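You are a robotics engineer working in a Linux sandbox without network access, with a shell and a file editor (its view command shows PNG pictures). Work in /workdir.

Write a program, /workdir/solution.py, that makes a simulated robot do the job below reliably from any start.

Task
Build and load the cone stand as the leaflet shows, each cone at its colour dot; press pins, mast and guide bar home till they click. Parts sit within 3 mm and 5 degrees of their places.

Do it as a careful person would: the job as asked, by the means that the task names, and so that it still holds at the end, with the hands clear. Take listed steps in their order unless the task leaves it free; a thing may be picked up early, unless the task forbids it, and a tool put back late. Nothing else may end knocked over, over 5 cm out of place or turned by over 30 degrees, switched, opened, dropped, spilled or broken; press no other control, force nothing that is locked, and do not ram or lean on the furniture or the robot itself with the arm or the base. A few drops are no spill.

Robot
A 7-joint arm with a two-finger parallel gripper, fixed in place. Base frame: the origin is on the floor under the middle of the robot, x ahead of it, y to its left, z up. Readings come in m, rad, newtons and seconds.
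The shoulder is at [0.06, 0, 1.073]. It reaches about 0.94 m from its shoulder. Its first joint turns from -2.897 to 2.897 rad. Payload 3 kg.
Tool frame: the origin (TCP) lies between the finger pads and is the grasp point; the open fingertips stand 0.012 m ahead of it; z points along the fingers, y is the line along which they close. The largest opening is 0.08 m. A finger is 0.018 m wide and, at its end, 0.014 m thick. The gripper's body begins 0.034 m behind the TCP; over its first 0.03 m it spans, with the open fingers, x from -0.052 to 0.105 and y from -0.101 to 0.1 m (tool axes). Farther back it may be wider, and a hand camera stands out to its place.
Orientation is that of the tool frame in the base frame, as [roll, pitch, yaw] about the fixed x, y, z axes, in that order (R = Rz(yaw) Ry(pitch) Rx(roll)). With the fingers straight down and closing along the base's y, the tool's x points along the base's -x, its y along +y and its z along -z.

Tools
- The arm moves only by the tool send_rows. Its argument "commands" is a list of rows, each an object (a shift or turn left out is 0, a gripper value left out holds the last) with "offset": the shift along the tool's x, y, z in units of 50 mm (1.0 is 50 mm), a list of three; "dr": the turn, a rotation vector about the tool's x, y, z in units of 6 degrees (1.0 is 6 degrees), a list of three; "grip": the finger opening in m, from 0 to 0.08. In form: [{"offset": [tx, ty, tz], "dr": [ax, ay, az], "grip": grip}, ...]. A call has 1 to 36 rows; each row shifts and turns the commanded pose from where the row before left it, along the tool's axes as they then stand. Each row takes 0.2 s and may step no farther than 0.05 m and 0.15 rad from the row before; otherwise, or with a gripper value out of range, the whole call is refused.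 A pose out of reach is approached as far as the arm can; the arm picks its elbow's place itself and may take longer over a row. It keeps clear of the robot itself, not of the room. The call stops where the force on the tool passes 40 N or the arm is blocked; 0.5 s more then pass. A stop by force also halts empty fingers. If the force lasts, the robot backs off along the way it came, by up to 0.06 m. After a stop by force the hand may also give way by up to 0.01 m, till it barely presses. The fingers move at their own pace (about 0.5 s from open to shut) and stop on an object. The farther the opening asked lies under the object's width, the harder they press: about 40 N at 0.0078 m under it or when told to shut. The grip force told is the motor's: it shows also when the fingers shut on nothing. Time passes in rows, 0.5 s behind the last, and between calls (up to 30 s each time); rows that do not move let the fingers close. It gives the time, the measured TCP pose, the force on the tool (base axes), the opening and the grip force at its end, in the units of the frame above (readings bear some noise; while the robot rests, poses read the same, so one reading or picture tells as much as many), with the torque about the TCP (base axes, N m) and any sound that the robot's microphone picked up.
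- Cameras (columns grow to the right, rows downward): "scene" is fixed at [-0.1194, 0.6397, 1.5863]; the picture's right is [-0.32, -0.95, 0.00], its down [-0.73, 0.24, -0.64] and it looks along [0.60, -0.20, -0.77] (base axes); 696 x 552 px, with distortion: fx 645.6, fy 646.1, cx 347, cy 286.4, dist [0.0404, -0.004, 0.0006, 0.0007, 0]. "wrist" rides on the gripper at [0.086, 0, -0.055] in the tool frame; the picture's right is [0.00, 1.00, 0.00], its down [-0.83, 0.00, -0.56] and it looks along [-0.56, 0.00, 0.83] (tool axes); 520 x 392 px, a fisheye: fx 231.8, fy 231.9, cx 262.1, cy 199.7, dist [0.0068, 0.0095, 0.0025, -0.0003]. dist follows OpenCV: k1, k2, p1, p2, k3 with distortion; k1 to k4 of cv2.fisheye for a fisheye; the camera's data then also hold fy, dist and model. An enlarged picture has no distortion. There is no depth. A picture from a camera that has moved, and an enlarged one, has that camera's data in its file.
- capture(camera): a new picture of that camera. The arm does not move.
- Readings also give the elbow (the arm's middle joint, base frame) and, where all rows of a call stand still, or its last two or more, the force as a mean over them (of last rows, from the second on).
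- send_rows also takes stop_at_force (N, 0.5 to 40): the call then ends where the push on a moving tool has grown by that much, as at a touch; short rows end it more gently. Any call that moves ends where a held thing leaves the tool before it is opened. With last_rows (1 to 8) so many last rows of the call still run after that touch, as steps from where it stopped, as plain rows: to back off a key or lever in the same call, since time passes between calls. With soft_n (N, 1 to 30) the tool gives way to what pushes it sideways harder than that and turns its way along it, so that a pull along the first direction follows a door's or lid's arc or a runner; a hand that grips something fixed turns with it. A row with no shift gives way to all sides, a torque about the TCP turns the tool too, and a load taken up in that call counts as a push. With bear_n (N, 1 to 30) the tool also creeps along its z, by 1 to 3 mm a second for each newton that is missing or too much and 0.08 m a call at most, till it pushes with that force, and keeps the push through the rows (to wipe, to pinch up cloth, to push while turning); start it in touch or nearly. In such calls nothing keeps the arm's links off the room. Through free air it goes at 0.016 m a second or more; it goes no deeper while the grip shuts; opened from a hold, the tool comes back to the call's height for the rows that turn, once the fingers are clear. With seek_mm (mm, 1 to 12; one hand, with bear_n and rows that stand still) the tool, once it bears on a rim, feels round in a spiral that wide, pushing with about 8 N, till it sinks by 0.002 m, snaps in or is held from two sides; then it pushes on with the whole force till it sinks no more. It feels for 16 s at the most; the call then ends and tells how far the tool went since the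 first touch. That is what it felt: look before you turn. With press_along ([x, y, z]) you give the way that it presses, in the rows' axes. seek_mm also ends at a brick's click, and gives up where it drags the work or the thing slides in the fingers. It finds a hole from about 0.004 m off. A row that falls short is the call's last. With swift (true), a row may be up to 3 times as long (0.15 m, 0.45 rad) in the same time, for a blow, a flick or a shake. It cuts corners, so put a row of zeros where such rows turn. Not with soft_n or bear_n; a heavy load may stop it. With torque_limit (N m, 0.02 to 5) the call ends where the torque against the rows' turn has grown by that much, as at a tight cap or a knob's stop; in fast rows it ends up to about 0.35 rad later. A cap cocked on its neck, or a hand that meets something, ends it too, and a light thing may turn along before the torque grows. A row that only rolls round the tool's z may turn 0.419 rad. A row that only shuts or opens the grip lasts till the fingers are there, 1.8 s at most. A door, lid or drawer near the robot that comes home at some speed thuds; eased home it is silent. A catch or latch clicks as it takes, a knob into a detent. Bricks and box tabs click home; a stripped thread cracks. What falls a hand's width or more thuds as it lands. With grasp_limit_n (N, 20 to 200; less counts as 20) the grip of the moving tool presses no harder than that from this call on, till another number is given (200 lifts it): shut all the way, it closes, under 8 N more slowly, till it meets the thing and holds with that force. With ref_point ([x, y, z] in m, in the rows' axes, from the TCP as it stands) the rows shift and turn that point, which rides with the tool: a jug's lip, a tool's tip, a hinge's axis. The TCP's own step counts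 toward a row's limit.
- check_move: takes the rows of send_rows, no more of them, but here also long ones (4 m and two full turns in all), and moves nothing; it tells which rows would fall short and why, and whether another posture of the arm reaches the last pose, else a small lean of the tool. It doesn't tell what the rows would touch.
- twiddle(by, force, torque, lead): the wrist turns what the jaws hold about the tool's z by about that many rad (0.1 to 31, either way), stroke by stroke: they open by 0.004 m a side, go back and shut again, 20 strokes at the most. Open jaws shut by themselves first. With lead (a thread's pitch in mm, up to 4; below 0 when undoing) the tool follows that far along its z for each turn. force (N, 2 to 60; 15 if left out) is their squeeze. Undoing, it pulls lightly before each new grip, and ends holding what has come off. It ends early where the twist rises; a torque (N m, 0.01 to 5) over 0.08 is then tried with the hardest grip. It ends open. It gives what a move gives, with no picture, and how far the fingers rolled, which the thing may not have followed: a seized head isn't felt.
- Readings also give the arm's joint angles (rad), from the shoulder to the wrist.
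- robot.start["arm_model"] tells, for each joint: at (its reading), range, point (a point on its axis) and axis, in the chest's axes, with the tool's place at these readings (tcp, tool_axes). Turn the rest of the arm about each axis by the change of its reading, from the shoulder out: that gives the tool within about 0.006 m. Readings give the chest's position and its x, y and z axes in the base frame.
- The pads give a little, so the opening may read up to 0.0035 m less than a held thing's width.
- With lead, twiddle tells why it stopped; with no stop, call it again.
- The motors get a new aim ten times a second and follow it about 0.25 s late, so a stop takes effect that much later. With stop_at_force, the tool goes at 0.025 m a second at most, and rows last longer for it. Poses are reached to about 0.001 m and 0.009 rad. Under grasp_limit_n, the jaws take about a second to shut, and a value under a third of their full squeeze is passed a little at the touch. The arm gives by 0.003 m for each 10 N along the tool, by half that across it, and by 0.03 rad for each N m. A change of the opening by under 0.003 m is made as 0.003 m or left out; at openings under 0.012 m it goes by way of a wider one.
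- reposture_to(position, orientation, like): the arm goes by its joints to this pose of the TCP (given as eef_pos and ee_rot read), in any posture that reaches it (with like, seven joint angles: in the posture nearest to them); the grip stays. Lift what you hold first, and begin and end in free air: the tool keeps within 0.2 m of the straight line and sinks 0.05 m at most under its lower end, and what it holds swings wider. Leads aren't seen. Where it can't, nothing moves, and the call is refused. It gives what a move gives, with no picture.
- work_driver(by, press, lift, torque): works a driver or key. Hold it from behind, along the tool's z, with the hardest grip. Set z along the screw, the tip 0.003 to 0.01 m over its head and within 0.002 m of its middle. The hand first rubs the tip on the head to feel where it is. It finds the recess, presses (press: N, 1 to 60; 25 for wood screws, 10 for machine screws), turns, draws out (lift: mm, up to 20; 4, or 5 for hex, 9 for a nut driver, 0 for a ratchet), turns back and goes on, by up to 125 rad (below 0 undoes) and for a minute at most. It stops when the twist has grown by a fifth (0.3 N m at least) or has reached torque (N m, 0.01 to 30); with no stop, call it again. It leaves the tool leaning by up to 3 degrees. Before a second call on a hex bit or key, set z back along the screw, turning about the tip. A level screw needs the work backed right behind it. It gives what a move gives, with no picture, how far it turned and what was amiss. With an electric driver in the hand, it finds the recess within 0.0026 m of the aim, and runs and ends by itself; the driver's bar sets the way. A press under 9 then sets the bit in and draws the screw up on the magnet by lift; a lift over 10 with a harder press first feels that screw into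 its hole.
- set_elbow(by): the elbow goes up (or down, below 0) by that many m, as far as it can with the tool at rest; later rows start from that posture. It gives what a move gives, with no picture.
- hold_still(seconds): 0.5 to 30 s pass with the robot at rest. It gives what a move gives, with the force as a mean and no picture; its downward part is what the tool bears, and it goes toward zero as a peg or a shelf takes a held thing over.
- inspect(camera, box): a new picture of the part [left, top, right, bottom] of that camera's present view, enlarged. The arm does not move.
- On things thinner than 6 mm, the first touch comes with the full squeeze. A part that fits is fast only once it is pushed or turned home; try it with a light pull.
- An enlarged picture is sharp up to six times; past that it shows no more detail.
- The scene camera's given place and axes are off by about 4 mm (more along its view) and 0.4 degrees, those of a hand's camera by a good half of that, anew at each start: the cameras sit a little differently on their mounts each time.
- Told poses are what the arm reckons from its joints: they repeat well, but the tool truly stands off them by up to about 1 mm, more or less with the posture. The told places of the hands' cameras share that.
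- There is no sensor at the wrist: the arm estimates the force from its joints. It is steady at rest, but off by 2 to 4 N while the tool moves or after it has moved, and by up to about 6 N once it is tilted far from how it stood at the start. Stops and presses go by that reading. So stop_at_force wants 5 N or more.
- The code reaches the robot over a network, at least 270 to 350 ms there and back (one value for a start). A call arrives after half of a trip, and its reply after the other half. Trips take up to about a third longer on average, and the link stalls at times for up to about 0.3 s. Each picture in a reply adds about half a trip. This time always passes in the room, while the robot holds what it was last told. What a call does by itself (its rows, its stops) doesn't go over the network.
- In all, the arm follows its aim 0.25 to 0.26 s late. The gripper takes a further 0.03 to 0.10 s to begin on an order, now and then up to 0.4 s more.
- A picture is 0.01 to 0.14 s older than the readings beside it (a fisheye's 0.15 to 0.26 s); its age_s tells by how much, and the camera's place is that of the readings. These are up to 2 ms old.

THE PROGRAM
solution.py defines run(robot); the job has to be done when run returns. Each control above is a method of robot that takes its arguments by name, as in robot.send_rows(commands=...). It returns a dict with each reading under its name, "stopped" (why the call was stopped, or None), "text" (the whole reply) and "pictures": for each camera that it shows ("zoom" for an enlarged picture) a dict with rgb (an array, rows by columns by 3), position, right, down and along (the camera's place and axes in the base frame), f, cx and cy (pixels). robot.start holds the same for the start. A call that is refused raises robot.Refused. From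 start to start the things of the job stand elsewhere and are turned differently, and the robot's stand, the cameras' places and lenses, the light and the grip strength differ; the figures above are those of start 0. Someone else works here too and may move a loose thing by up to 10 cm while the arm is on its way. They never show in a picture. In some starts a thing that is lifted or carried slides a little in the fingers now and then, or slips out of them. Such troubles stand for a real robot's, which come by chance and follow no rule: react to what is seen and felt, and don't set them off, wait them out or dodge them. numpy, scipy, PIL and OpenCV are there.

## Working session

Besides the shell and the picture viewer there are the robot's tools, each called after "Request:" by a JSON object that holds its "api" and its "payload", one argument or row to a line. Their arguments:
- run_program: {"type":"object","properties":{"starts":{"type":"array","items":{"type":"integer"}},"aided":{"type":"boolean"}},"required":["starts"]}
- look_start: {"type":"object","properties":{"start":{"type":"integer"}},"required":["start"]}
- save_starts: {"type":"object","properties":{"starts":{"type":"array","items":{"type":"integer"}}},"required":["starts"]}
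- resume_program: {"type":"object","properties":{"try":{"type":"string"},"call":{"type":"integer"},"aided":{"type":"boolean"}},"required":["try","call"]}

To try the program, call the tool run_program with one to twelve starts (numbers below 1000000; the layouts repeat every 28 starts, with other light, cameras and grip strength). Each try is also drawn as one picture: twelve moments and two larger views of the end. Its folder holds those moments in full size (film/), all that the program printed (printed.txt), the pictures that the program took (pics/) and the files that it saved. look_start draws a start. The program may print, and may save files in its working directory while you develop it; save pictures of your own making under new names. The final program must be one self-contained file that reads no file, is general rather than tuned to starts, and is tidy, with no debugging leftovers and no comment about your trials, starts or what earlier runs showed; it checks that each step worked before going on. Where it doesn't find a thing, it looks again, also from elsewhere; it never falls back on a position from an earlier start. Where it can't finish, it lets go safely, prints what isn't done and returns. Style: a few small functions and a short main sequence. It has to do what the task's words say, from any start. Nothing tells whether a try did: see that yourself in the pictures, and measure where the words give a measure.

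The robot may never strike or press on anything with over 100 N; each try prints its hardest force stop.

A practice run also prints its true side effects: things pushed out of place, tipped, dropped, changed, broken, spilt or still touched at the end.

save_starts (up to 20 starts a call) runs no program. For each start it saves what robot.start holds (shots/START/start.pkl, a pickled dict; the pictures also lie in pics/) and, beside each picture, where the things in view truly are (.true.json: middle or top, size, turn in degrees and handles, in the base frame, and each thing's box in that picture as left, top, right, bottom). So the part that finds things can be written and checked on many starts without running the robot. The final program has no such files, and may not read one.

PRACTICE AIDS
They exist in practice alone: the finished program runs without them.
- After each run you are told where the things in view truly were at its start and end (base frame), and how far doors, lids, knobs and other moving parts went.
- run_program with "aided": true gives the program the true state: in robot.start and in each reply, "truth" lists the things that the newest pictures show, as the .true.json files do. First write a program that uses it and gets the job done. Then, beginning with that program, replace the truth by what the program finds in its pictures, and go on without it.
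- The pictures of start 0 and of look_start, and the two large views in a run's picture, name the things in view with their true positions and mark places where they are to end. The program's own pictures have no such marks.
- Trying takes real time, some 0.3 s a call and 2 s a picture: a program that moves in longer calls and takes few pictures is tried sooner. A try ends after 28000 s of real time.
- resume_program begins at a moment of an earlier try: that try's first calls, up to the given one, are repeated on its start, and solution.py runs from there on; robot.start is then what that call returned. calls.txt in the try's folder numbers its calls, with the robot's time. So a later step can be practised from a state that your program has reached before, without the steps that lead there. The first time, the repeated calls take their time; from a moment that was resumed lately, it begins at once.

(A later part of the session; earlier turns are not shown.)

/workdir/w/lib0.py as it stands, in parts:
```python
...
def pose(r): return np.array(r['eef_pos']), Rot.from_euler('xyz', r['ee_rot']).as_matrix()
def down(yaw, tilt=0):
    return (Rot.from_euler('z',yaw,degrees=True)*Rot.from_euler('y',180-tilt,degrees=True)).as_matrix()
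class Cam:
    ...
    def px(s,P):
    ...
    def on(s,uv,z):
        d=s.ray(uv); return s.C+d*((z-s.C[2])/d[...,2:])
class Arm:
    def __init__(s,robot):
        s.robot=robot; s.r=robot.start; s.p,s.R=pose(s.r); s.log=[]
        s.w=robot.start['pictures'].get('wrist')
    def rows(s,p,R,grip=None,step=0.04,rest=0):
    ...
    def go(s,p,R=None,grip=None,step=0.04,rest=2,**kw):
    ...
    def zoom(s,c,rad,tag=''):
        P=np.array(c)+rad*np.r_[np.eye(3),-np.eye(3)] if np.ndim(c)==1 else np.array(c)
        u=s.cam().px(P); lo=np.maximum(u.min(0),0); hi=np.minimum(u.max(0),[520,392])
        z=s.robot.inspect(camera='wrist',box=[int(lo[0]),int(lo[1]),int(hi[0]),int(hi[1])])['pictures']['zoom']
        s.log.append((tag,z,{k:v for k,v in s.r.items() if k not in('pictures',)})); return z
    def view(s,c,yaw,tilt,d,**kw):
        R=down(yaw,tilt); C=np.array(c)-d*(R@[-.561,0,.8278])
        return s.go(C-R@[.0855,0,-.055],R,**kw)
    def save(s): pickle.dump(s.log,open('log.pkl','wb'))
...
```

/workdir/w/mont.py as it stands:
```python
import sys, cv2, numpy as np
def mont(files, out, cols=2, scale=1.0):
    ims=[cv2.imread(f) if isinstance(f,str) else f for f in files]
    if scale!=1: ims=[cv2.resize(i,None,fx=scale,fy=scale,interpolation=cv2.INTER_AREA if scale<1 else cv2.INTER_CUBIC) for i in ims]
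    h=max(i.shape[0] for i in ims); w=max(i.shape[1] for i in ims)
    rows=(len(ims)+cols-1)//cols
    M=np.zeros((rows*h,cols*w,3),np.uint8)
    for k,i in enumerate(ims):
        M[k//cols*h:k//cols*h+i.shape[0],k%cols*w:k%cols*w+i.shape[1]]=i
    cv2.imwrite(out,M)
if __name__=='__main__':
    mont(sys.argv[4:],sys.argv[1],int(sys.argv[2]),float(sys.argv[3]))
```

```bash
cd /workdir; head -14 runs/006_start0/printed.txt | cut -c1-200; python3 - <<'E'
import pickle,sys,cv2
sys.path.insert(0,'w')
from mont import mont
L=pickle.load(open('runs/006_start0/log.pkl','rb'))
seen={}
for t,z,r in L:
    for x in r.get('truth',[]):
        if x['name'] not in ('felt pad','cone holder','overlock cone','spool pin'): seen[x['name']]=x
for x in seen.values(): print(x)
ims=[z['rgb'][...,::-1].copy() for t,z,r in L if t in('holder','pad','pin','cone')]
mont(ims,'w/a.png',4,0.9)
ims=[z['rgb'][...,::-1].copy() for t,z,r in L if t.startswith('mast')][:6]+[z['rgb'][...,::-1].copy() for t,z,r in L if t=='socket'][:3]+[z['rgb'][...,::-1].copy() for t,z,r in L if t=='bar'][1:4]
mont(ims,'w/b.png',4,0.9)
E
```

```text
go [0.4 0.4 1.1] err [-0.8 -0.1 -0.5] [ 0.2857 -2.5406 -1.8071] F [0.0, -1.0, 0.0] w 0.0802 0.1 None 3.1 []
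go [0.4 0.4 1.1] err [-0.7 -0.3 -0.5] [ 0.2857 -2.5406 -1.8071] F [0.1, -0.9, 0.0] w 0.0802 0.0 None 4.5 []
go [0.4 0.4 1.1] err [-0.7 -0.3 -0.5] [ 0.2857 -2.5406 -1.8071] F [0.1, -0.9, 0.0] w 0.0802 0.0 None 5.9 []
go [0.4 0.4 1.1] err [-0.7 -0.3 -0.5] [ 0.2857 -2.5406 -1.8071] F [0.0, -0.9, 0.0] w 0.0802 0.0 None 7.3 []
go [0.4624 0.4694 1.0332] err [ 0.1132  0.0132 -0.7845] [-3.0126 -3.091  -3.2349] F [1.2, 1.0, 0.8] w 0.0802 0.0 None 9.8 []
go [0.3701 0.3771 0.9841] err [ 0.437   0.037  -0.2931] [-2.8888 -0.7249  1.7462] F [1.1, 0.9, 0.6] w 0.0802 0.0 None 13.9 []
go [0.4964 0.4005 1.061 ] err [ 0.3727 -0.4076 -0.6448] [ 3.2087  2.1558 -2.0104] F [-0.9, 1.0, -0.1] w 0.0802 0.1 None 18.8 []
go [0.5951 0.3739 1.0742] err [ 0.1154 -0.0154 -0.532 ] [-1.1264  1.126   0.3982] F [0.2, 0.0, 1.1] w 0.0802 0.1 None 23.1 []
go [0.5798 0.524  1.0976] err [-0.2475 -0.1775 -0.1505] [ 2.8036  2.6478 -1.4447] F [1.9, 0.1, 1.1] w 0.0802 0.0 None 28.2 []
go [0.5131 0.3061 1.0128] err [ 0.4207  0.231  -0.6054] [1.1704 1.8005 2.5411] F [-0.5, 0.1, 1.1] w 0.0802 0.0 None 34.1 []
go [0.3935 0.5034 1.061 ] err [-0.0076  0.1727 -0.2448] [-1.1158  2.7019  0.2188] F [0.8, -0.4, 1.4] w 0.0802 0.1 None 40.2 []
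go [0.4124 0.5566 1.0793] err [-0.1988  0.1988 -0.0977] [ 3.5604  1.3425 -0.4738] F [0.7, 0.2, -0.1] w 0.0802 0.1 None 44.5 []
go [0.4 0.4 1.1] err [ 0.4  0.  -0.1] [-0.2883 -0.2878 -1.8055] F [1.0, 0.1, 0.7] w 0.0802 0.1 None 49.6 []
go [0.4789 0.3417 1.0455] err [-0.32   -0.3102 -0.648 ] [1.5837 0.1434 0.6674] F [0.1, -0.1, 0.2] w 0.0802 0.0 None 52.2 []
```

View /workdir/w/a.png

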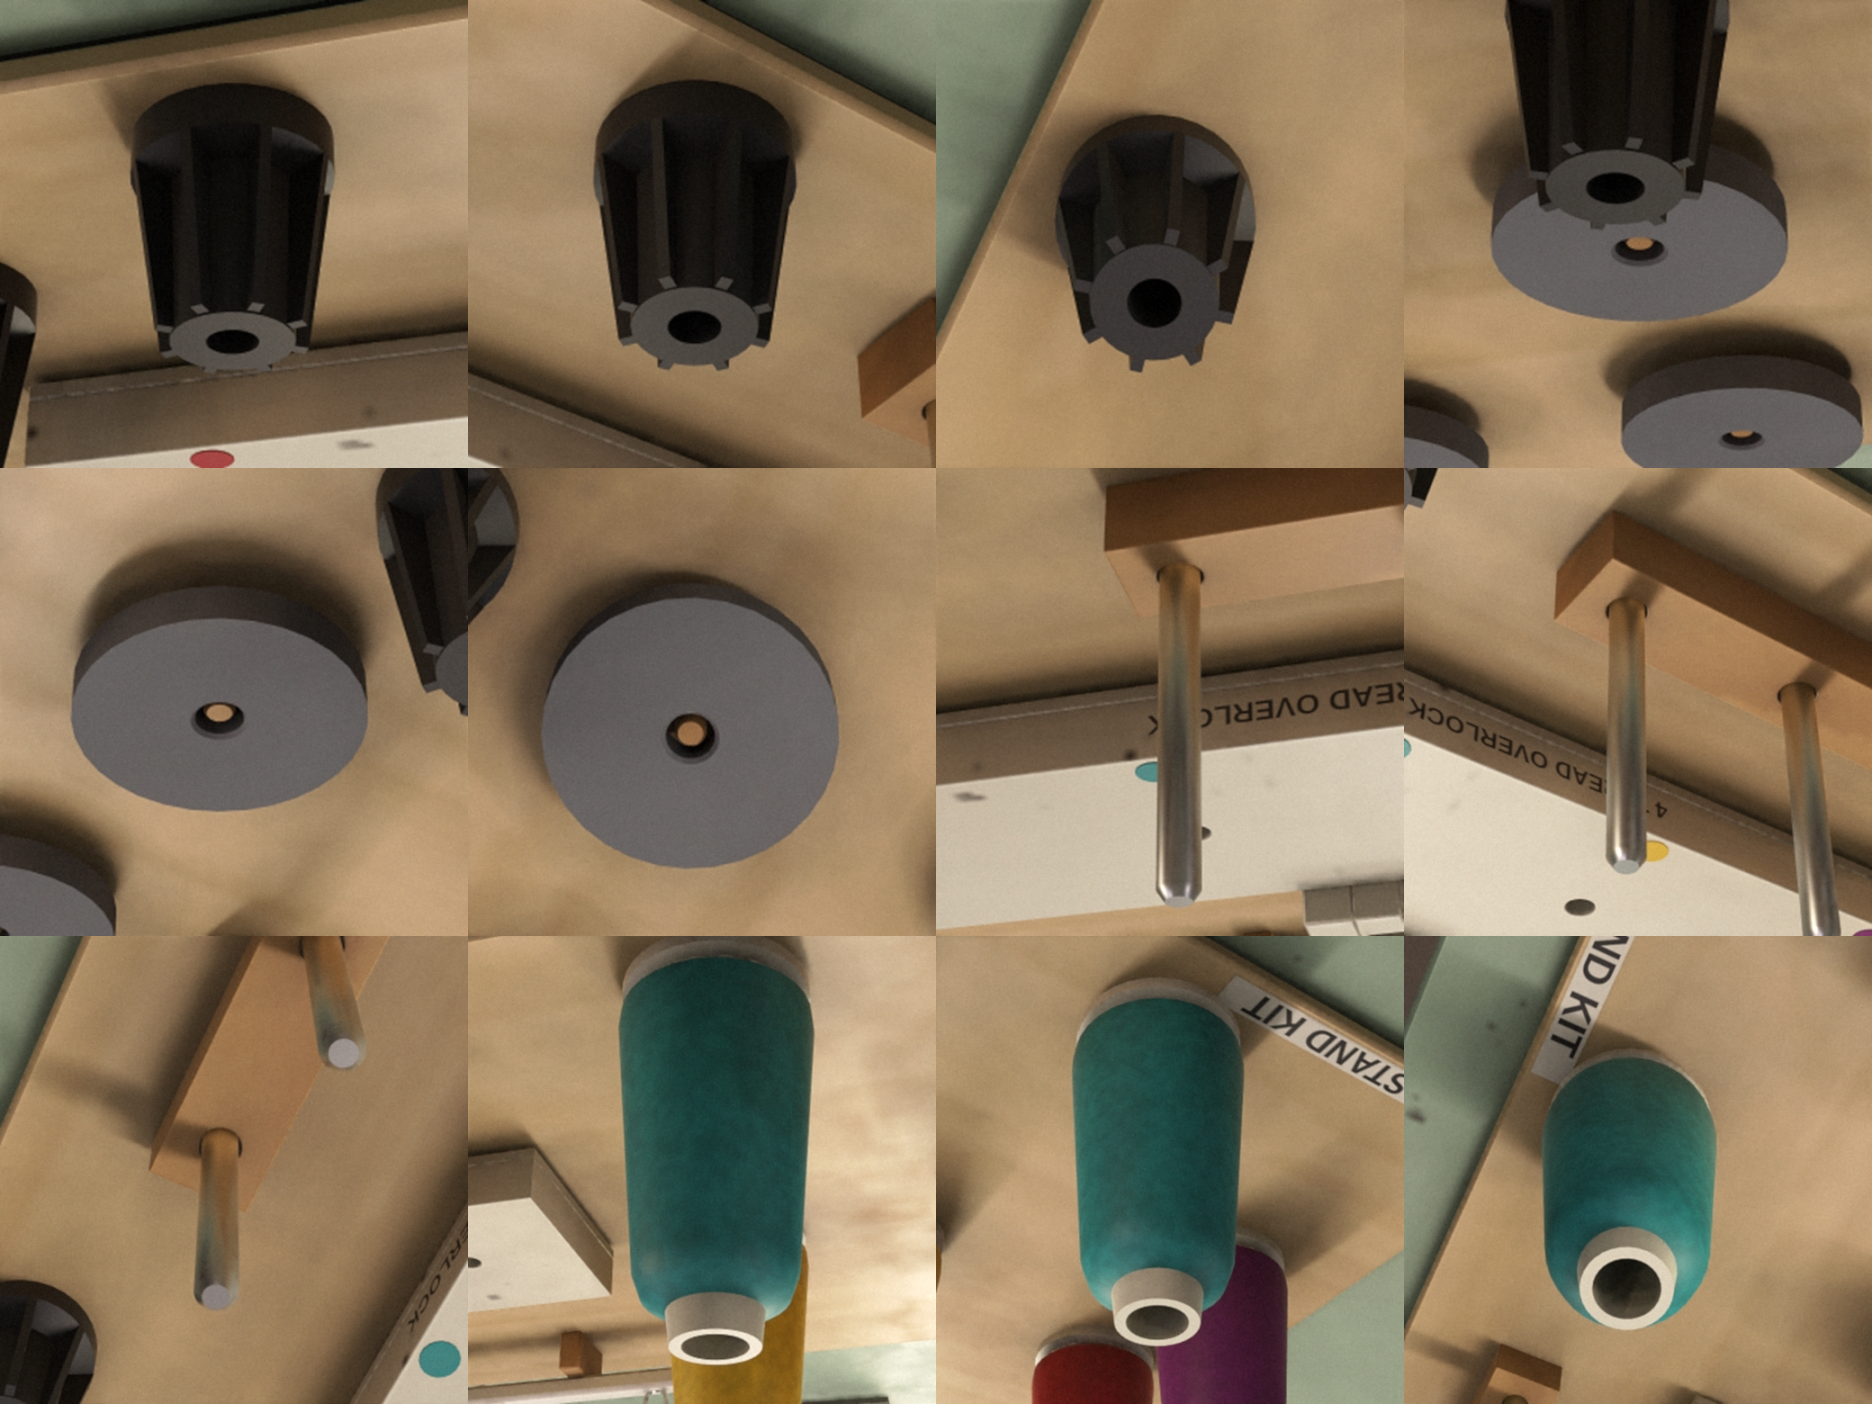

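View /workdir/w/b.png

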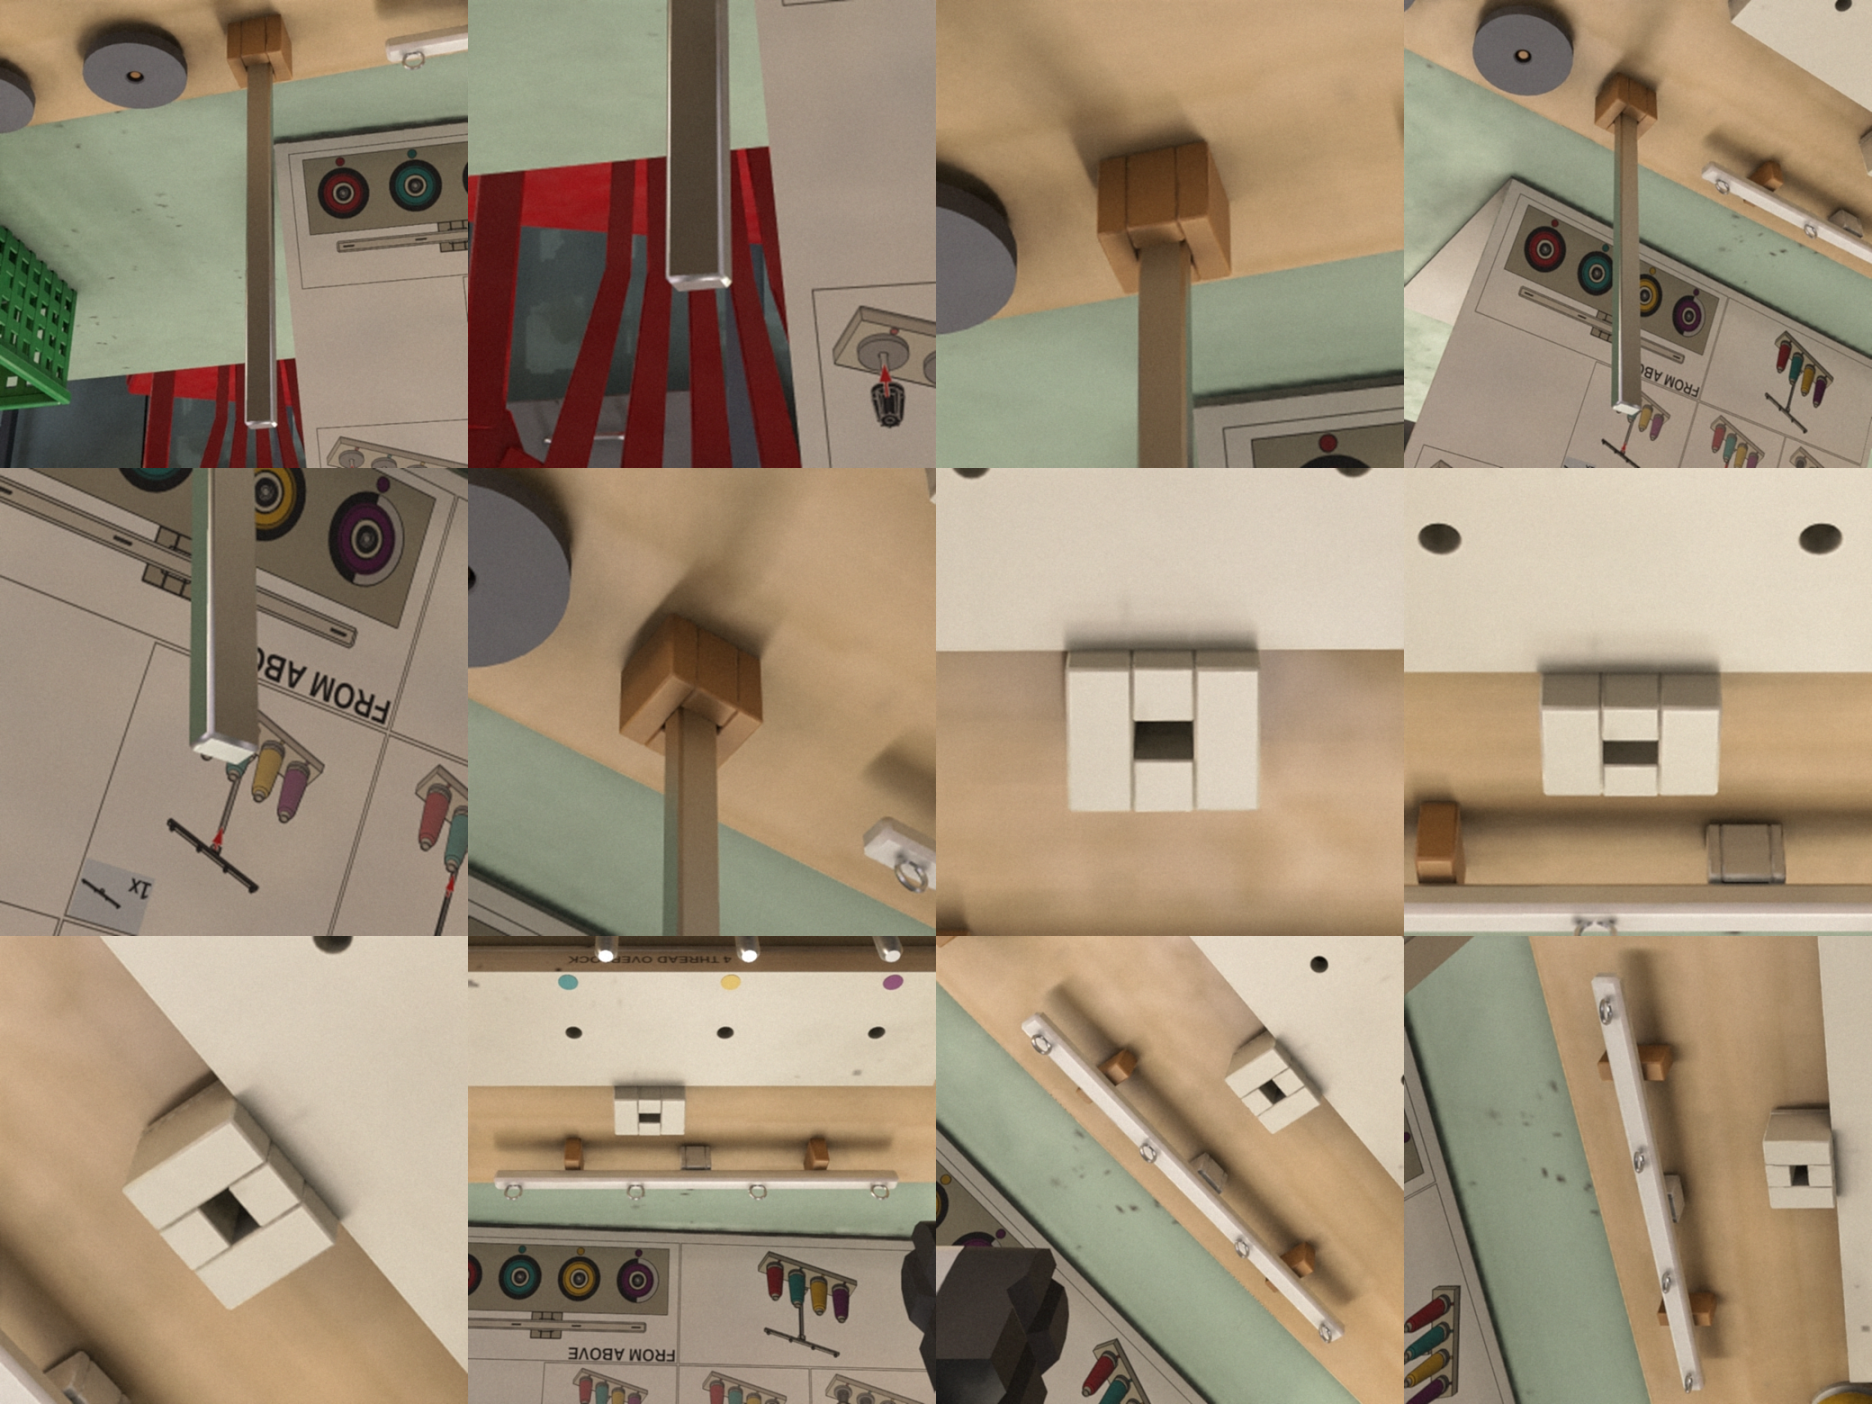

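```bash
cd /workdir; cat > w/ba.py <<'E'
import sys; sys.path.insert(0,'w')
from lib0 import *
from scipy.optimize import least_squares
from scipy import ndimage as ndi
L=pickle.load(open('runs/006_start0/log.pkl','rb'))
B=np.array([0.481,0.488,0.765]); U=np.array([1,-1,0])/2**.5; V=np.array([1,1,0])/2**.5
obs=[]
for n,(t,z,r) in enumerate(L):
    if t!='base': continue
    c=Cam(z); g=z['rgb'].astype(float)
    bg=np.stack([ndi.median_filter(g[::2,::2,k],21) for k in range(3)],-1); bg=cv2.resize(bg,(520,520))
    d=1-(g/bg).min(-1)
    lab,m=ndi.label(d>0.25)
    for i,s in enumerate(ndi.find_objects(lab)):
        M=lab==i+1
        if not 30<M.sum()<600: continue
        M2=ndi.binary_dilation(M,iterations=2); lev=np.percentile(d[M],40)
        w=np.clip(d/lev,0,1)*M2; w=np.clip((w-0.2)/0.6,0,1); y,x=ndi.center_of_mass(w)
        P=c.on([x,y],0.766); u,v=(P-B)@U,(P-B)@V
        k=round(u/0.075+1.5)
        if 0<=k<4 and abs(u-(k-1.5)*0.075)<0.012:
            if abs(v)<0.008: obs.append((n,k,np.array([x,y])))
            elif abs(v+0.034)<0.008: obs.append((n,k+4,np.array([x,y])))
print(len(obs))
X0=np.array([B+U*(k%4-1.5)*0.075-V*0.034*(k//4) for k in range(8)])
def res(x):
    X=x[6:].reshape(8,3)
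    out=[]
    for n,k,uv in obs:
        c=Cam(L[n][1],x[:6]); out.append((c.px(X[k])-uv)/c.f*np.linalg.norm(X[k]-c.C)*1e3)
    return np.concatenate(out)
x0=np.r_[np.zeros(6),X0.ravel()]
s=least_squares(res,x0,loss='soft_l1',f_scale=0.3,x_scale=1e-3)
print('mount',s.x[:6]*1e3); X=s.x[6:].reshape(8,3); print(X); print(np.c_[(X-B)@U,(X-B)@V]*1e3)
r=s.fun.reshape(-1,2)
for n in sorted(set(o[0] for o in obs)):
    m=np.array([o[0]==n for o in obs]); print(n,m.sum(),r[m].mean(0),r[m].std(0))
J=s.jac; print(np.sqrt(np.diag(np.linalg.inv(J.T@J)))[:9]*1e3*0.3)
np.save('w/mount0.npy',s.x[:6])
for t,z,r in L[:24:3]:
    p,R=pose(r); print(R.T@(z['position']-p)*1e3, R.T@z['along'],R.T@z['right'])
E
python3 w/ba.py
```

```text
53
mount [1.1171 0.4689 4.0887 6.3496 4.5566 2.2455]
[[0.4003 0.5709 0.7704]
 [0.4548 0.5164 0.7705]
 [0.5092 0.4619 0.7705]
 [0.5636 0.4075 0.7703]
 [0.3763 0.5468 0.7708]
 [0.4306 0.4924 0.7709]
 [0.485  0.438  0.7709]
 [0.5395 0.3835 0.771 ]]
[[-115.6381    1.5507]
 [ -38.6204    1.5307]
 [  38.3298    1.4814]
 [ 115.3042    1.4893]
 [-115.5984  -32.5007]
 [ -38.7642  -32.5029]
 [  38.2044  -32.5678]
 [ 115.2067  -32.5096]]
0 8 [ 0.0463 -0.0737] [0.0802 0.092 ]
3 4 [-4.3597  5.859 ] [5.1664 4.0236]
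6 8 [0.0071 0.1152] [0.0681 0.0531]
9 6 [ 0.1713 -0.0531] [0.0179 0.071 ]
12 8 [-0.1192 -0.0428] [0.2392 0.0467]
15 3 [-0.1191 -0.4259] [0.0556 0.0665]
18 8 [-0.0063  0.1086] [0.0424 0.112 ]
21 8 [-0.0136 -0.0459] [0.0393 0.0751]
[0.9203 0.6312 3.789  1.7887 2.2502 6.4356 1.0279 0.7843 0.7975]
[ 85.1802  -0.3366 -55.6243] [-0.5615  0.0003  0.8275] [ 0.0001  1.     -0.0004]
[ 84.7798  -0.0093 -55.0152] [-0.5617  0.0001  0.8273] [-0.0009  1.     -0.0009]
[ 85.3661  -0.8859 -55.4841] [-0.5619  0.0006  0.8272] [-0.0013  1.     -0.0017]
[ 85.8432  -0.8675 -55.4015] [-0.5633 -0.0003  0.8262] [-0.0014  1.     -0.0008]
[ 86.7813  -0.367  -55.1844] [-0.5633  0.0003  0.8263] [-0.0002  1.     -0.0005]
[ 85.0179  -0.6    -55.2404] [-0.5632  0.0007  0.8263] [-0.0017  1.     -0.002 ]
[ 85.2771   0.625  -55.0457] [-0.5624 -0.0015  0.8269] [0.     1.     0.0019]
[ 85.6409   0.8517 -55.5121] [-0.5622 -0.0012  0.827 ] [-0.0001  1.      0.0015]
```

```bash
cd /workdir; cat > w/t1.py <<'E'
import sys; sys.path.insert(0,'w')
from lib0 import *
L=pickle.load(open('runs/006_start0/log.pkl','rb'))
B=np.array([0.481,0.488,0.765])
cmd=[]
for (yaw,tilt,d),(t,z,r),(t2,z2,r2) in zip(((45,-20,0.36),(45,10,0.36),(100,-10,0.4),(135,0,0.44),(200,-10,0.44),(100,10,0.4),(-10,-10,0.4),(-45,-10,0.42)),L[:24:3],L[2:24:3]):
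    R=down(yaw,tilt); p=B-d*(R@[-.561,0,.8278])-R@[.0855,0,-.055]
    print(R.T@(z['position']-p)*1e3, R.T@z['along'],R.T@z['right'], (z2['position']-z['position'])*1e3, R.T@(pose(r)[0]-p)*1e3)
E
python3 w/t1.py
```

```text
[ 84.8314   0.1414 -54.9131] [-0.5615 -0.0047  0.8274] [-0.0044  1.      0.0026] [0. 0. 0.] [-0.3522 -0.0707  0.7066]
[ 84.4163  -0.3536 -54.7981] [-0.5604 -0.0005  0.8282] [0.0012 1.     0.0013] [0. 0. 0.] [-0.2792 -0.2828  0.3468]
[ 85.9102  -1.1409 -54.4644] [-0.5649  0.0012  0.8252] [-0.003   1.     -0.0036] [0. 0. 0.] [ 0.3471 -0.2963  0.716 ]
[ 85.9352  -1.0607 -54.868 ] [-0.5633  0.0013  0.8262] [-0.001   1.     -0.0024] [ 0.   0.  -0.1] [ 0.0925 -0.0707  0.532 ]
[ 86.551    0.0704 -54.955 ] [-0.5646 -0.0036  0.8254] [-0.0022  1.      0.0028] [0.  0.1 0. ] [-0.315   0.0822  0.0973]
[ 85.0501  -1.3537 -54.4913] [-0.5644  0.0035  0.8254] [ 0.0005  1.     -0.0039] [0. 0. 0.] [-0.0469 -0.4544  0.623 ]
[ 85.1354   0.8859 -55.0072] [-0.5603 -0.0028  0.8283] [-0.      1.      0.0034] [0. 0. 0.] [-0.0056  0.1688  0.2476]
[ 85.7078   0.7778 -55.665 ] [-0.5593  0.      0.829 ] [-0.0003  1.     -0.0001] [ 0.   0.  -0.1] [ 0.26  -0.     0.145]
```

```bash
cd /workdir
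cat > w/t2.py <<'E'
import sys,json; sys.path.insert(0,'w')
from lib0 import *
from mont import mont
U=np.array([1,-1,0])/2**.5; V=np.array([1,1,0])/2**.5
ims=[];allp=[]
for s in range(14):
    d=pickle.load(open(f'shots/{s}/start.pkl','rb'))
    t=json.load(open(f'shots/{s}/pics/000_scene.true.json'))['things']
    o=np.mean([x['centre'] for x in t if x['name']=='spool pin'],0)+np.array([0.482-0.36775,0.489-0.45975,0]); o[2]=0.745
    u,v=np.meshgrid(np.arange(-0.55,0.7,0.002),np.arange(0.45,-0.3,-0.002))
    px=Cam(d['pictures']['scene']).px(o+u[...,None]*U+v[...,None]*V).astype('f4')
    im=cv2.remap(d['pictures']['scene']['rgb'][...,::-1],px,None,cv2.INTER_LINEAR)
    cv2.putText(im,str(s),(5,20),0,0.7,(0,255,255),2)
    ims.append(im)
    print(s,'base uv',round(o@U,3),round(o@V,3),[(x['name'][-4:],int((x['centre']-o)@U*1e3),int((x['centre']-o)@V*1e3)) for x in t if 'cone' in x['name'] or s==0])
mont(ims[1:13],'w/a.png',3,1)
E
python3 w/t2.py
```

```text
0 base uv -0.005 0.687 [(' pad', 234, 128), ('lder', 222, -22), ('cone', -333, -17), (' pad', 326, 128), ('lder', 159, -82), ('cone', -208, 43), (' pad', 234, 38), ('lder', 276, -61), ('cone', -241, -106), (' pad', 326, 38), ('lder', 89, -120), ('cone', -330, 72), (' pin', -135, -101), (' pin', -84, -101), (' pin', -35, -101), (' pin', 14, -101)]
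1 base uv -0.005 0.687 [('lder', 60, -101), ('cone', -362, -14), ('lder', 131, -90), ('cone', -252, 88), ('lder', 255, -43), ('cone', -239, 7), ('lder', 357, -114), ('cone', -355, 160)]
2 base uv -0.055 0.587 [('lder', 292, -104), ('cone', -356, -24), ('lder', 223, -63), ('cone', -259, 80), ('lder', 287, -31), ('cone', -305, -125), ('lder', 81, -166), ('cone', -358, 77)]
3 base uv -0.005 0.636 [('lder', 153, -97), ('cone', -375, -73), ('lder', 260, -66), ('cone', -238, 33), ('lder', 191, -32), ('cone', -231, -116), ('lder', 284, -159), ('cone', -368, 101)]
4 base uv -0.105 0.587 [('lder', 68, -106), ('cone', -330, 17), ('lder', 175, -86), ('cone', -235, 73), ('lder', 298, -55), ('cone', -206, -49), ('lder', 377, -138), ('cone', -293, 165)]
5 base uv -0.055 0.686 [('lder', 149, -93), ('cone', -288, -130), ('lder', 165, 167), ('cone', -234, 73), ('lder', 233, -66), ('cone', -246, -21), ('lder', 62, -107), ('cone', -326, 15)]
6 base uv -0.055 0.587 [('lder', 104, -84), ('cone', -382, -67), ('lder', 259, -23), ('cone', -237, 4), ('lder', 165, -95), ('cone', -214, -100), ('lder', 380, -136), ('cone', -349, 133)]
7 base uv -0.055 0.637 [('lder', 69, -99), ('cone', -373, -87), ('lder', 151, -96), ('cone', -309, 150), ('lder', 268, -55), ('cone', -254, -13), ('lder', 211, -129), ('cone', -377, 35)]
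8 base uv -0.105 0.587 [('lder', 88, -95), ('cone', -317, -31), ('lder', 201, -44), ('cone', -210, 62), ('lder', 276, -73), ('cone', -232, -83), ('lder', 430, -115), ('cone', -385, 78)]
9 base uv -0.005 0.636 [('lder', 99, -101), ('cone', -374, -117), ('lder', 239, -43), ('cone', -317, 12), ('lder', 166, -105), ('cone', -235, -46), ('lder', 432, -101), ('cone', -351, 97)]
10 base uv -0.055 0.686 [('lder', 54, -102), ('cone', -362, 14), ('lder', 190, -84), ('cone', -234, 73), ('lder', 254, -44), ('cone', -278, -127), ('lder', 347, -107), ('cone', -320, 114)]
11 base uv -0.105 0.587 [('lder', 119, -101), ('cone', -374, -50), ('lder', 175, -86), ('cone', -226, 101), ('lder', 249, -102), ('cone', -232, -84), ('lder', 348, -110), ('cone', -387, 39)]
12 base uv -0.005 0.687 [('lder', 74, -94), ('cone', -366, -45), ('lder', 277, -96), ('cone', -215, 30), ('lder', 255, -27), ('cone', -211, -98), ('lder', 352, -77), ('cone', -280, 118)]
13 base uv 0.045 0.587 [('lder', 90, -92), ('cone', -351, 14), ('lder', 206, -68), ('cone', -242, 84), ('lder', 269, -61), ('cone', -246, 2), ('lder', 404, 68), ('cone', -339, 128)]
```

View /workdir/w/a.png

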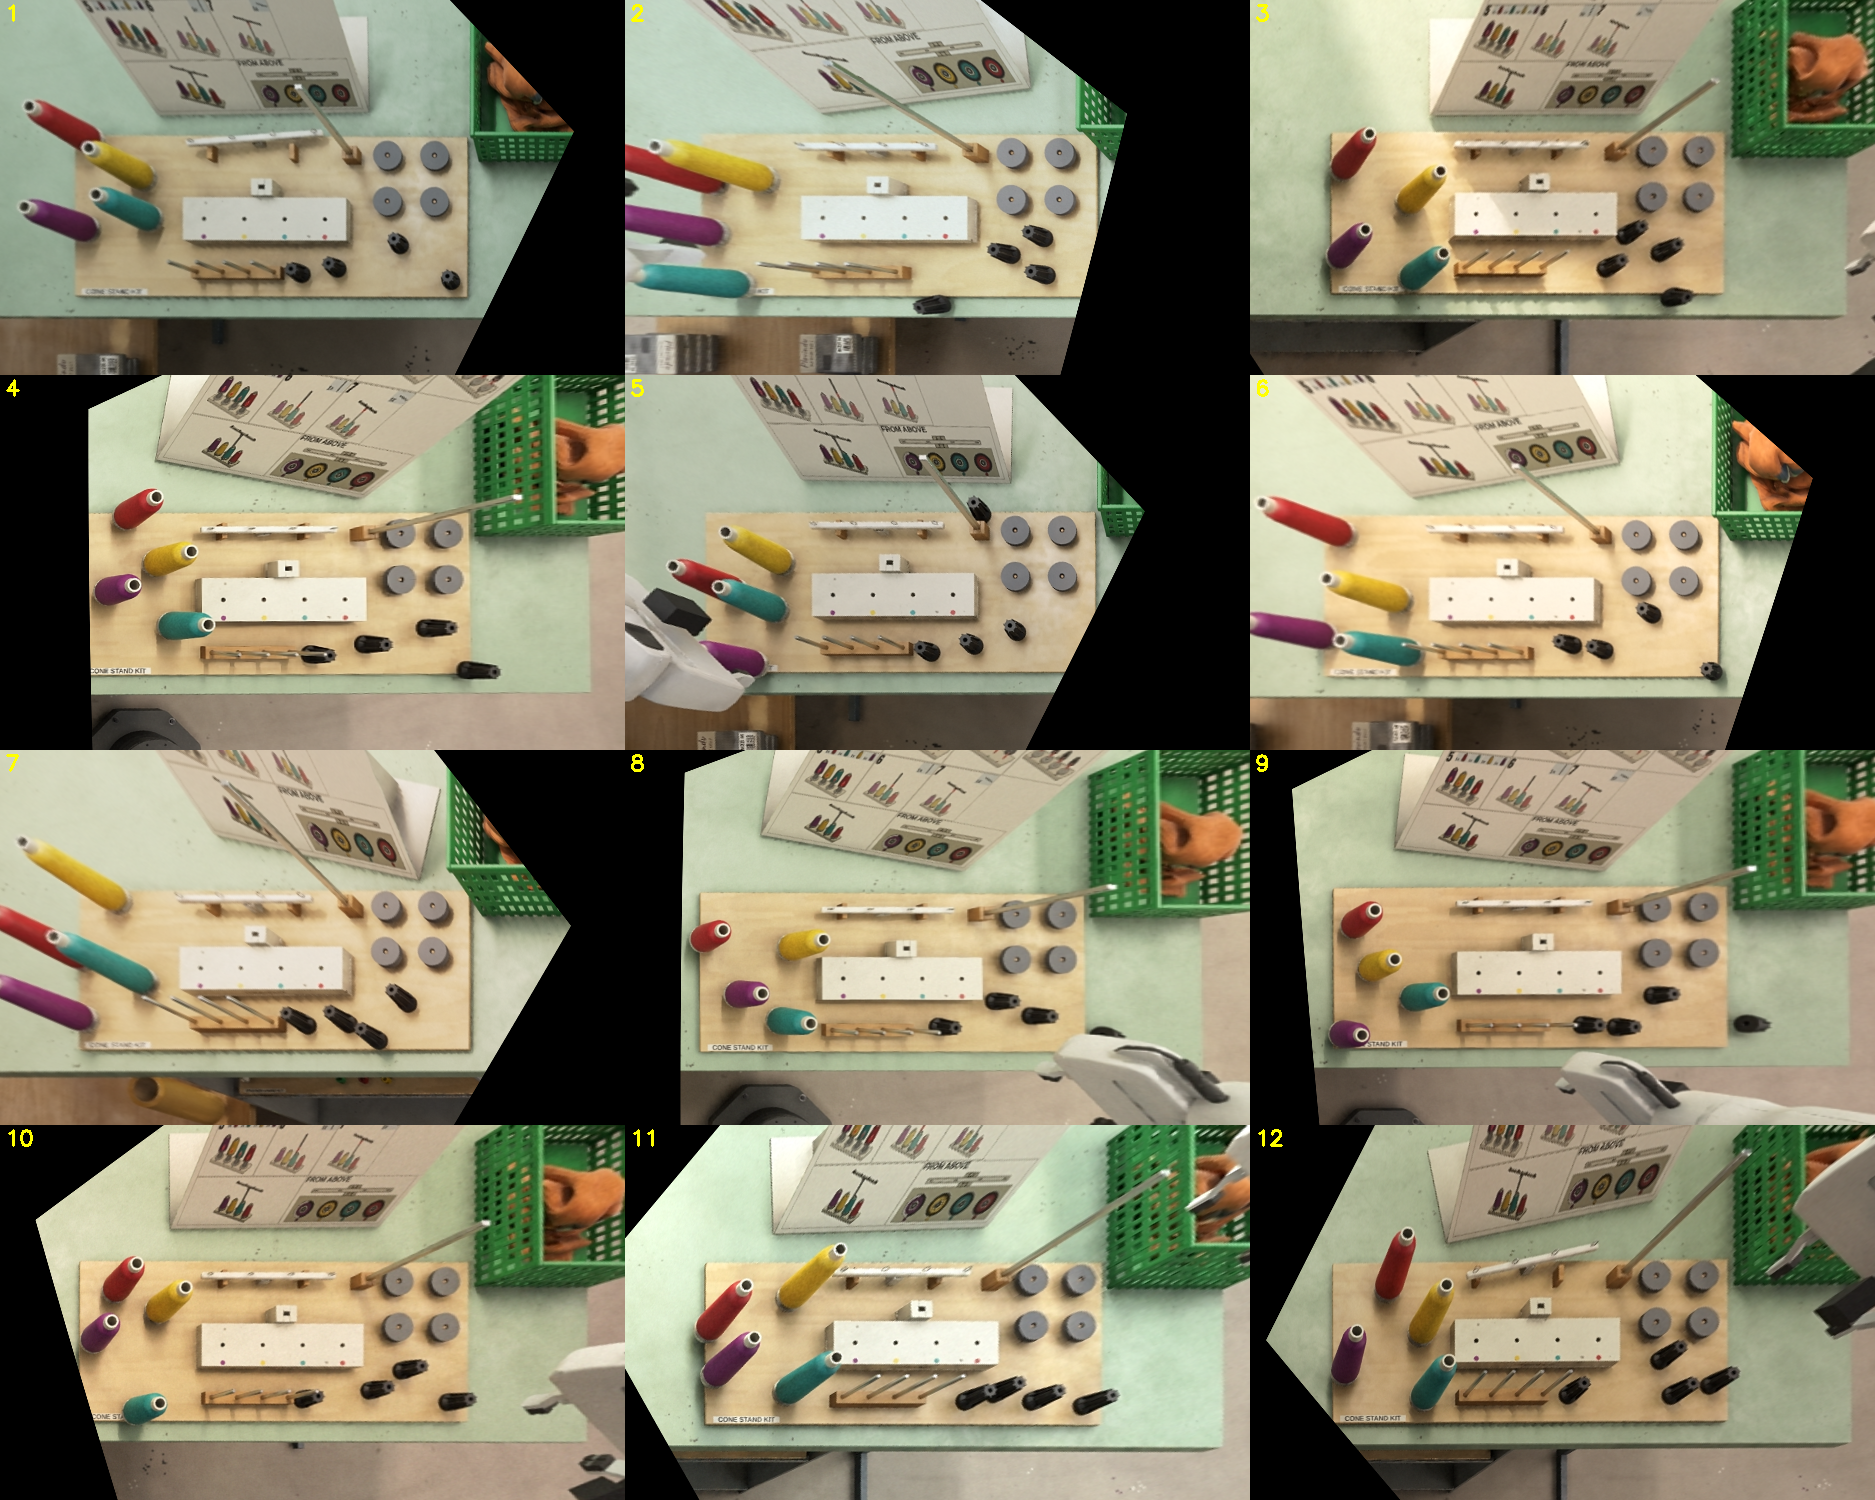

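```bash
cd /workdir
cat > w/e2.py <<'E'
def run(robot):
    a=Arm(robot)
    U=np.array([1,-1,0])/2**.5; V=np.array([1,1,0])/2**.5
    t=robot.start['truth']
    B=np.mean([x['centre'] for x in t if x['name']=='spool pin'],0)+np.array([0.482-0.36775,0.489-0.45975,0]); B[2]=0.77
    a.go([0.35,0.35,1.1],down(45))
    c=B-U*0.03+V*0.135
    for yaw,tilt,d in ((45,30,0.3),(45,-10,0.3),(100,20,0.35),(-10,20,0.35)):
        a.view(c,yaw,tilt,d)
        a.zoom([c+U*i*0.15+V*j*0.04 for i in(-1,1) for j in(-1,1)],0,'bar')
        a.zoom(c,0.04,'barmid')
        r=robot.capture(camera='wrist')
        print([x for x in r['truth'] if x['name'] not in ('felt pad','cone holder','overlock cone','spool pin')])
    a.go([0.35,0.35,1.1],down(45))
    s=Cam(robot.start['pictures']['scene'])
    if s.C[0]<0:
      for yaw,tilt in ((0,0),(80,0),(170,0),(-90,0),(-10,-45),(80,0),(170,45)):
        a.go([0.3,0.45,1.08],down(yaw,tilt))
        u=s.px(a.p-a.R[:,2]*0.1)
        z=robot.inspect(camera='scene',box=[int(max(0,u[0]-150)),int(max(0,u[1]-130)),int(min(696,u[0]+150)),int(min(552,u[1]+130))])['pictures']['zoom']
        a.log.append(('hand',z,{k:v for k,v in a.r.items() if k!='pictures'}))
    a.save()
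E
cat w/lib0.py w/e2.py > solution.py
```

```text
(no output)
```

Request:
{"api": "run_program", "payload": {
  "starts": [12,1],
  "aided": true
}}

```text
start 12: the program ran to its end; ended at 50 s after 32 calls; force stops 0; side effects: none; picture: runs/007_start12/film.png
truly, at the start (base frame, m): felt pad middle [0.739, 0.414, 0.76], turned -45.0 degrees; cone holder middle [0.468, 0.369, 0.769], turned -122.0 degrees; overlock cone middle [0.19, 0.716, 0.804], turned 134.0 degrees; felt pad middle [0.804, 0.349, 0.76], turned -45.0 degrees; cone holder middle [0.61, 0.225, 0.769], turned 75.0 degrees; overlock cone middle [0.351, 0.663, 0.804], turned 14.0 degrees; felt pad middle [0.675, 0.35, 0.76], turned -45.0 degrees; cone holder middle [0.643, 0.289, 0.769], turned -2.0 degrees; overlock cone middle [0.263, 0.569, 0.804], turned -168.0 degrees; felt pad middle [0.74, 0.285, 0.76], turned -45.0 degrees; cone holder middle [0.676, 0.185, 0.769], turned 80.0 degrees; overlock cone middle [0.367, 0.771, 0.804], turned 113.0 degrees; spool pin middle [0.315, 0.513, 0.791], turned -45.0 degrees; spool pin middle [0.35, 0.477, 0.791], turned -45.0 degrees; spool pin middle [0.385, 0.442, 0.791], turned -45.0 degrees; spool pin middle [0.421, 0.407, 0.791], turned -45.0 degrees
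truly, at the end (base frame, m): felt pad middle [0.739, 0.414, 0.76], turned -45.0 degrees; cone holder middle [0.468, 0.369, 0.769], turned -122.0 degrees; overlock cone middle [0.19, 0.716, 0.804], turned 134.0 degrees; felt pad middle [0.804, 0.349, 0.76], turned -45.0 degrees; cone holder middle [0.61, 0.225, 0.769], turned 75.0 degrees; overlock cone middle [0.351, 0.663, 0.804], turned 14.0 degrees; felt pad middle [0.675, 0.35, 0.76], turned -45.0 degrees; cone holder middle [0.643, 0.289, 0.769], turned -2.0 degrees; overlock cone middle [0.263, 0.569, 0.804], turned -168.0 degrees; felt pad middle [0.74, 0.285, 0.76], turned -45.0 degrees; cone holder middle [0.676, 0.185, 0.769], turned 80.0 degrees; overlock cone middle [0.367, 0.771, 0.804], turned 113.0 degrees; spool pin middle [0.315, 0.513, 0.791], turned -45.0 degrees; spool pin middle [0.35, 0.477, 0.791], turned -45.0 degrees; spool pin middle [0.385, 0.442, 0.791], turned -45.0 degrees; spool pin middle [0.421, 0.407, 0.791], turned -45.0 degrees
go [0.35 0.35 1.1 ] err [0.1 0.2 0.1] [2.5389 2.5419 1.1945] F [0.6, -0.5, 0.9] w 0.08 0.0 None 2.3 []
go [0.4372 0.4866 0.896 ] err [-0.5858 -0.5122  0.4626] [ 0.6302 -1.3526  2.8978] F [-0.3, -0.7, -1.3] w 0.08 0.1 None 5.0 []
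[]
go [0.5223 0.5718 0.9748] err [-0.227   0.2465  0.2192] [ 0.0842  0.7428 -4.9086] F [0.3, 0.7, -0.3] w 0.08 0.0 None 9.0 []
[]
go [0.5883 0.424  0.9527] err [ 0.7248 -0.1275  0.1389] [ 1.9712 -0.0407  0.1237] F [0.2, 0.5, 1.4] w 0.08 0.0 None 13.6 []
[]
go [0.3746 0.6377 0.9527] err [-0.0011 -0.2016  0.5389] [-0.886  -1.8072 -2.263 ] F [0.9, 0.7, 0.4] w 0.08 0.0 None 19.3 []
[]
go [0.35 0.35 1.1 ] err [-0.2  0.  -0.1] [-0.9953  1.8332  0.1939] F [-0.3, 1.8, 0.6] w 0.08 0.0 None 24.1 []
go [0.3  0.45 1.08] err [0.  0.5 0.4] [-2.5927 -0.0005  0.4073] F [1.1, 1.0, 2.0] w 0.08 0.0 None 26.6 []
go [0.3  0.45 1.08] err [0.  0.4 0.6] [-2.0725 -0.2367  0.3298] F [1.0, -0.1, 1.3] w 0.08 0.0 None 30.4 []
go [0.3  0.45 1.08] err [-0.2  0.4  0.4] [-2.2731 -3.6565 -5.4703] F [-0.1, -0.5, 0.9] w 0.08 0.1 None 34.6 []
go [0.3  0.45 1.08] err [0.1 0.4 0.3] [ 0.0014  1.5927 -1.7963] F [-0.8, -0.6, -0.5] w 0.08 0.1 None 39.0 []
go [0.3  0.45 1.08] err [-0.2  0.5  0.3] [-266.5527 -222.8375 -540.6212] F [-1.7, -0.1, 1.8] w 0.08 0.0 None 42.3 ['out of reach, approached as far as the arm can']
go [0.3  0.45 1.08] err [-1.4  0.5  1.6] [ -345.0376   487.6314 -2120.9228] F [-1.6, -0.6, 1.3] w 0.08 0.0 None 43.9 ['out of reach, approached as far as the arm can']
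go [0.3  0.45 1.08] err [ 0.5 -0.4 -0.4] [-2.3958  1.0355  1.0741] F [-1.9, -2.5, 2.4] w 0.08 0.0 None 49.5 []

start 1: the program ran to its end; ended at 24 s after 18 calls; force stops 0; side effects: none; picture: runs/007_start1/film.png
truly, at the start (base frame, m): felt pad middle [0.739, 0.414, 0.76], turned -45.0 degrees; cone holder middle [0.453, 0.374, 0.769], turned -165.0 degrees; overlock cone middle [0.215, 0.735, 0.804], turned -110.0 degrees; felt pad middle [0.804, 0.349, 0.76], turned -45.0 degrees; cone holder middle [0.511, 0.332, 0.769], turned -148.0 degrees; overlock cone middle [0.366, 0.73, 0.804], turned 131.0 degrees; felt pad middle [0.675, 0.35, 0.76], turned -45.0 degrees; cone holder middle [0.632, 0.277, 0.769], turned 80.0 degrees; overlock cone middle [0.318, 0.663, 0.804], turned -136.0 degrees; felt pad middle [0.74, 0.285, 0.76], turned -45.0 degrees; cone holder middle [0.654, 0.155, 0.769], turned 75.0 degrees; overlock cone middle [0.344, 0.854, 0.804], turned -123.0 degrees; spool pin middle [0.315, 0.513, 0.791], turned -45.0 degrees; spool pin middle [0.35, 0.477, 0.791], turned -45.0 degrees; spool pin middle [0.385, 0.442, 0.791], turned -45.0 degrees; spool pin middle [0.421, 0.407, 0.791], turned -45.0 degrees
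truly, at the end (base frame, m): felt pad middle [0.739, 0.414, 0.76], turned -45.0 degrees; cone holder middle [0.453, 0.374, 0.769], turned -165.0 degrees; overlock cone middle [0.215, 0.735, 0.804], turned -110.0 degrees; felt pad middle [0.804, 0.349, 0.76], turned -45.0 degrees; cone holder middle [0.511, 0.332, 0.769], turned -148.0 degrees; overlock cone middle [0.366, 0.73, 0.804], turned 131.0 degrees; felt pad middle [0.675, 0.35, 0.76], turned -45.0 degrees; cone holder middle [0.632, 0.277, 0.769], turned 80.0 degrees; overlock cone middle [0.318, 0.663, 0.804], turned -136.0 degrees; felt pad middle [0.74, 0.285, 0.76], turned -45.0 degrees; cone holder middle [0.654, 0.155, 0.769], turned 75.0 degrees; overlock cone middle [0.344, 0.854, 0.804], turned -123.0 degrees; spool pin middle [0.315, 0.513, 0.791], turned -45.0 degrees; spool pin middle [0.35, 0.477, 0.791], turned -45.0 degrees; spool pin middle [0.385, 0.442, 0.791], turned -45.0 degrees; spool pin middle [0.421, 0.407, 0.791], turned -45.0 degrees
go [0.35 0.35 1.1 ] err [ 0.2 -0.7  0. ] [ 4.6595 -2.4136 -1.8015] F [-1.0, -1.3, 0.4] w 0.0801 0.0 None 2.5 []
go [0.4372 0.4866 0.896 ] err [-0.5858  0.0878 -0.4374] [ 0.5533  1.3984 -1.0096] F [-0.6, 0.0, -0.6] w 0.0801 0.1 None 5.1 []
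[]
go [0.5223 0.5718 0.9748] err [ 0.173  -0.3535  0.0192] [ 6.4169 -1.4023  1.5804] F [-0.6, 0.1, 0.7] w 0.0801 0.0 None 8.9 []
[]
go [0.5883 0.424  0.9527] err [ 0.0248 -0.1275 -0.2611] [-1.7761 -1.8316 -2.2798] F [-0.2, 0.4, 0.5] w 0.0801 0.0 None 13.3 []
[]
go [0.3746 0.6377 0.9527] err [ 0.3989 -0.3016 -0.0611] [ 2.0099  2.7572 -1.5173] F [-0.9, 0.7, 0.6] w 0.0801 0.1 None 18.9 []
[]
go [0.35 0.35 1.1 ] err [ 0.3  0.2 -0.6] [3.2475 0.4194 0.1971] F [-1.2, 0.8, 0.8] w 0.0801 0.1 None 23.4 []
```

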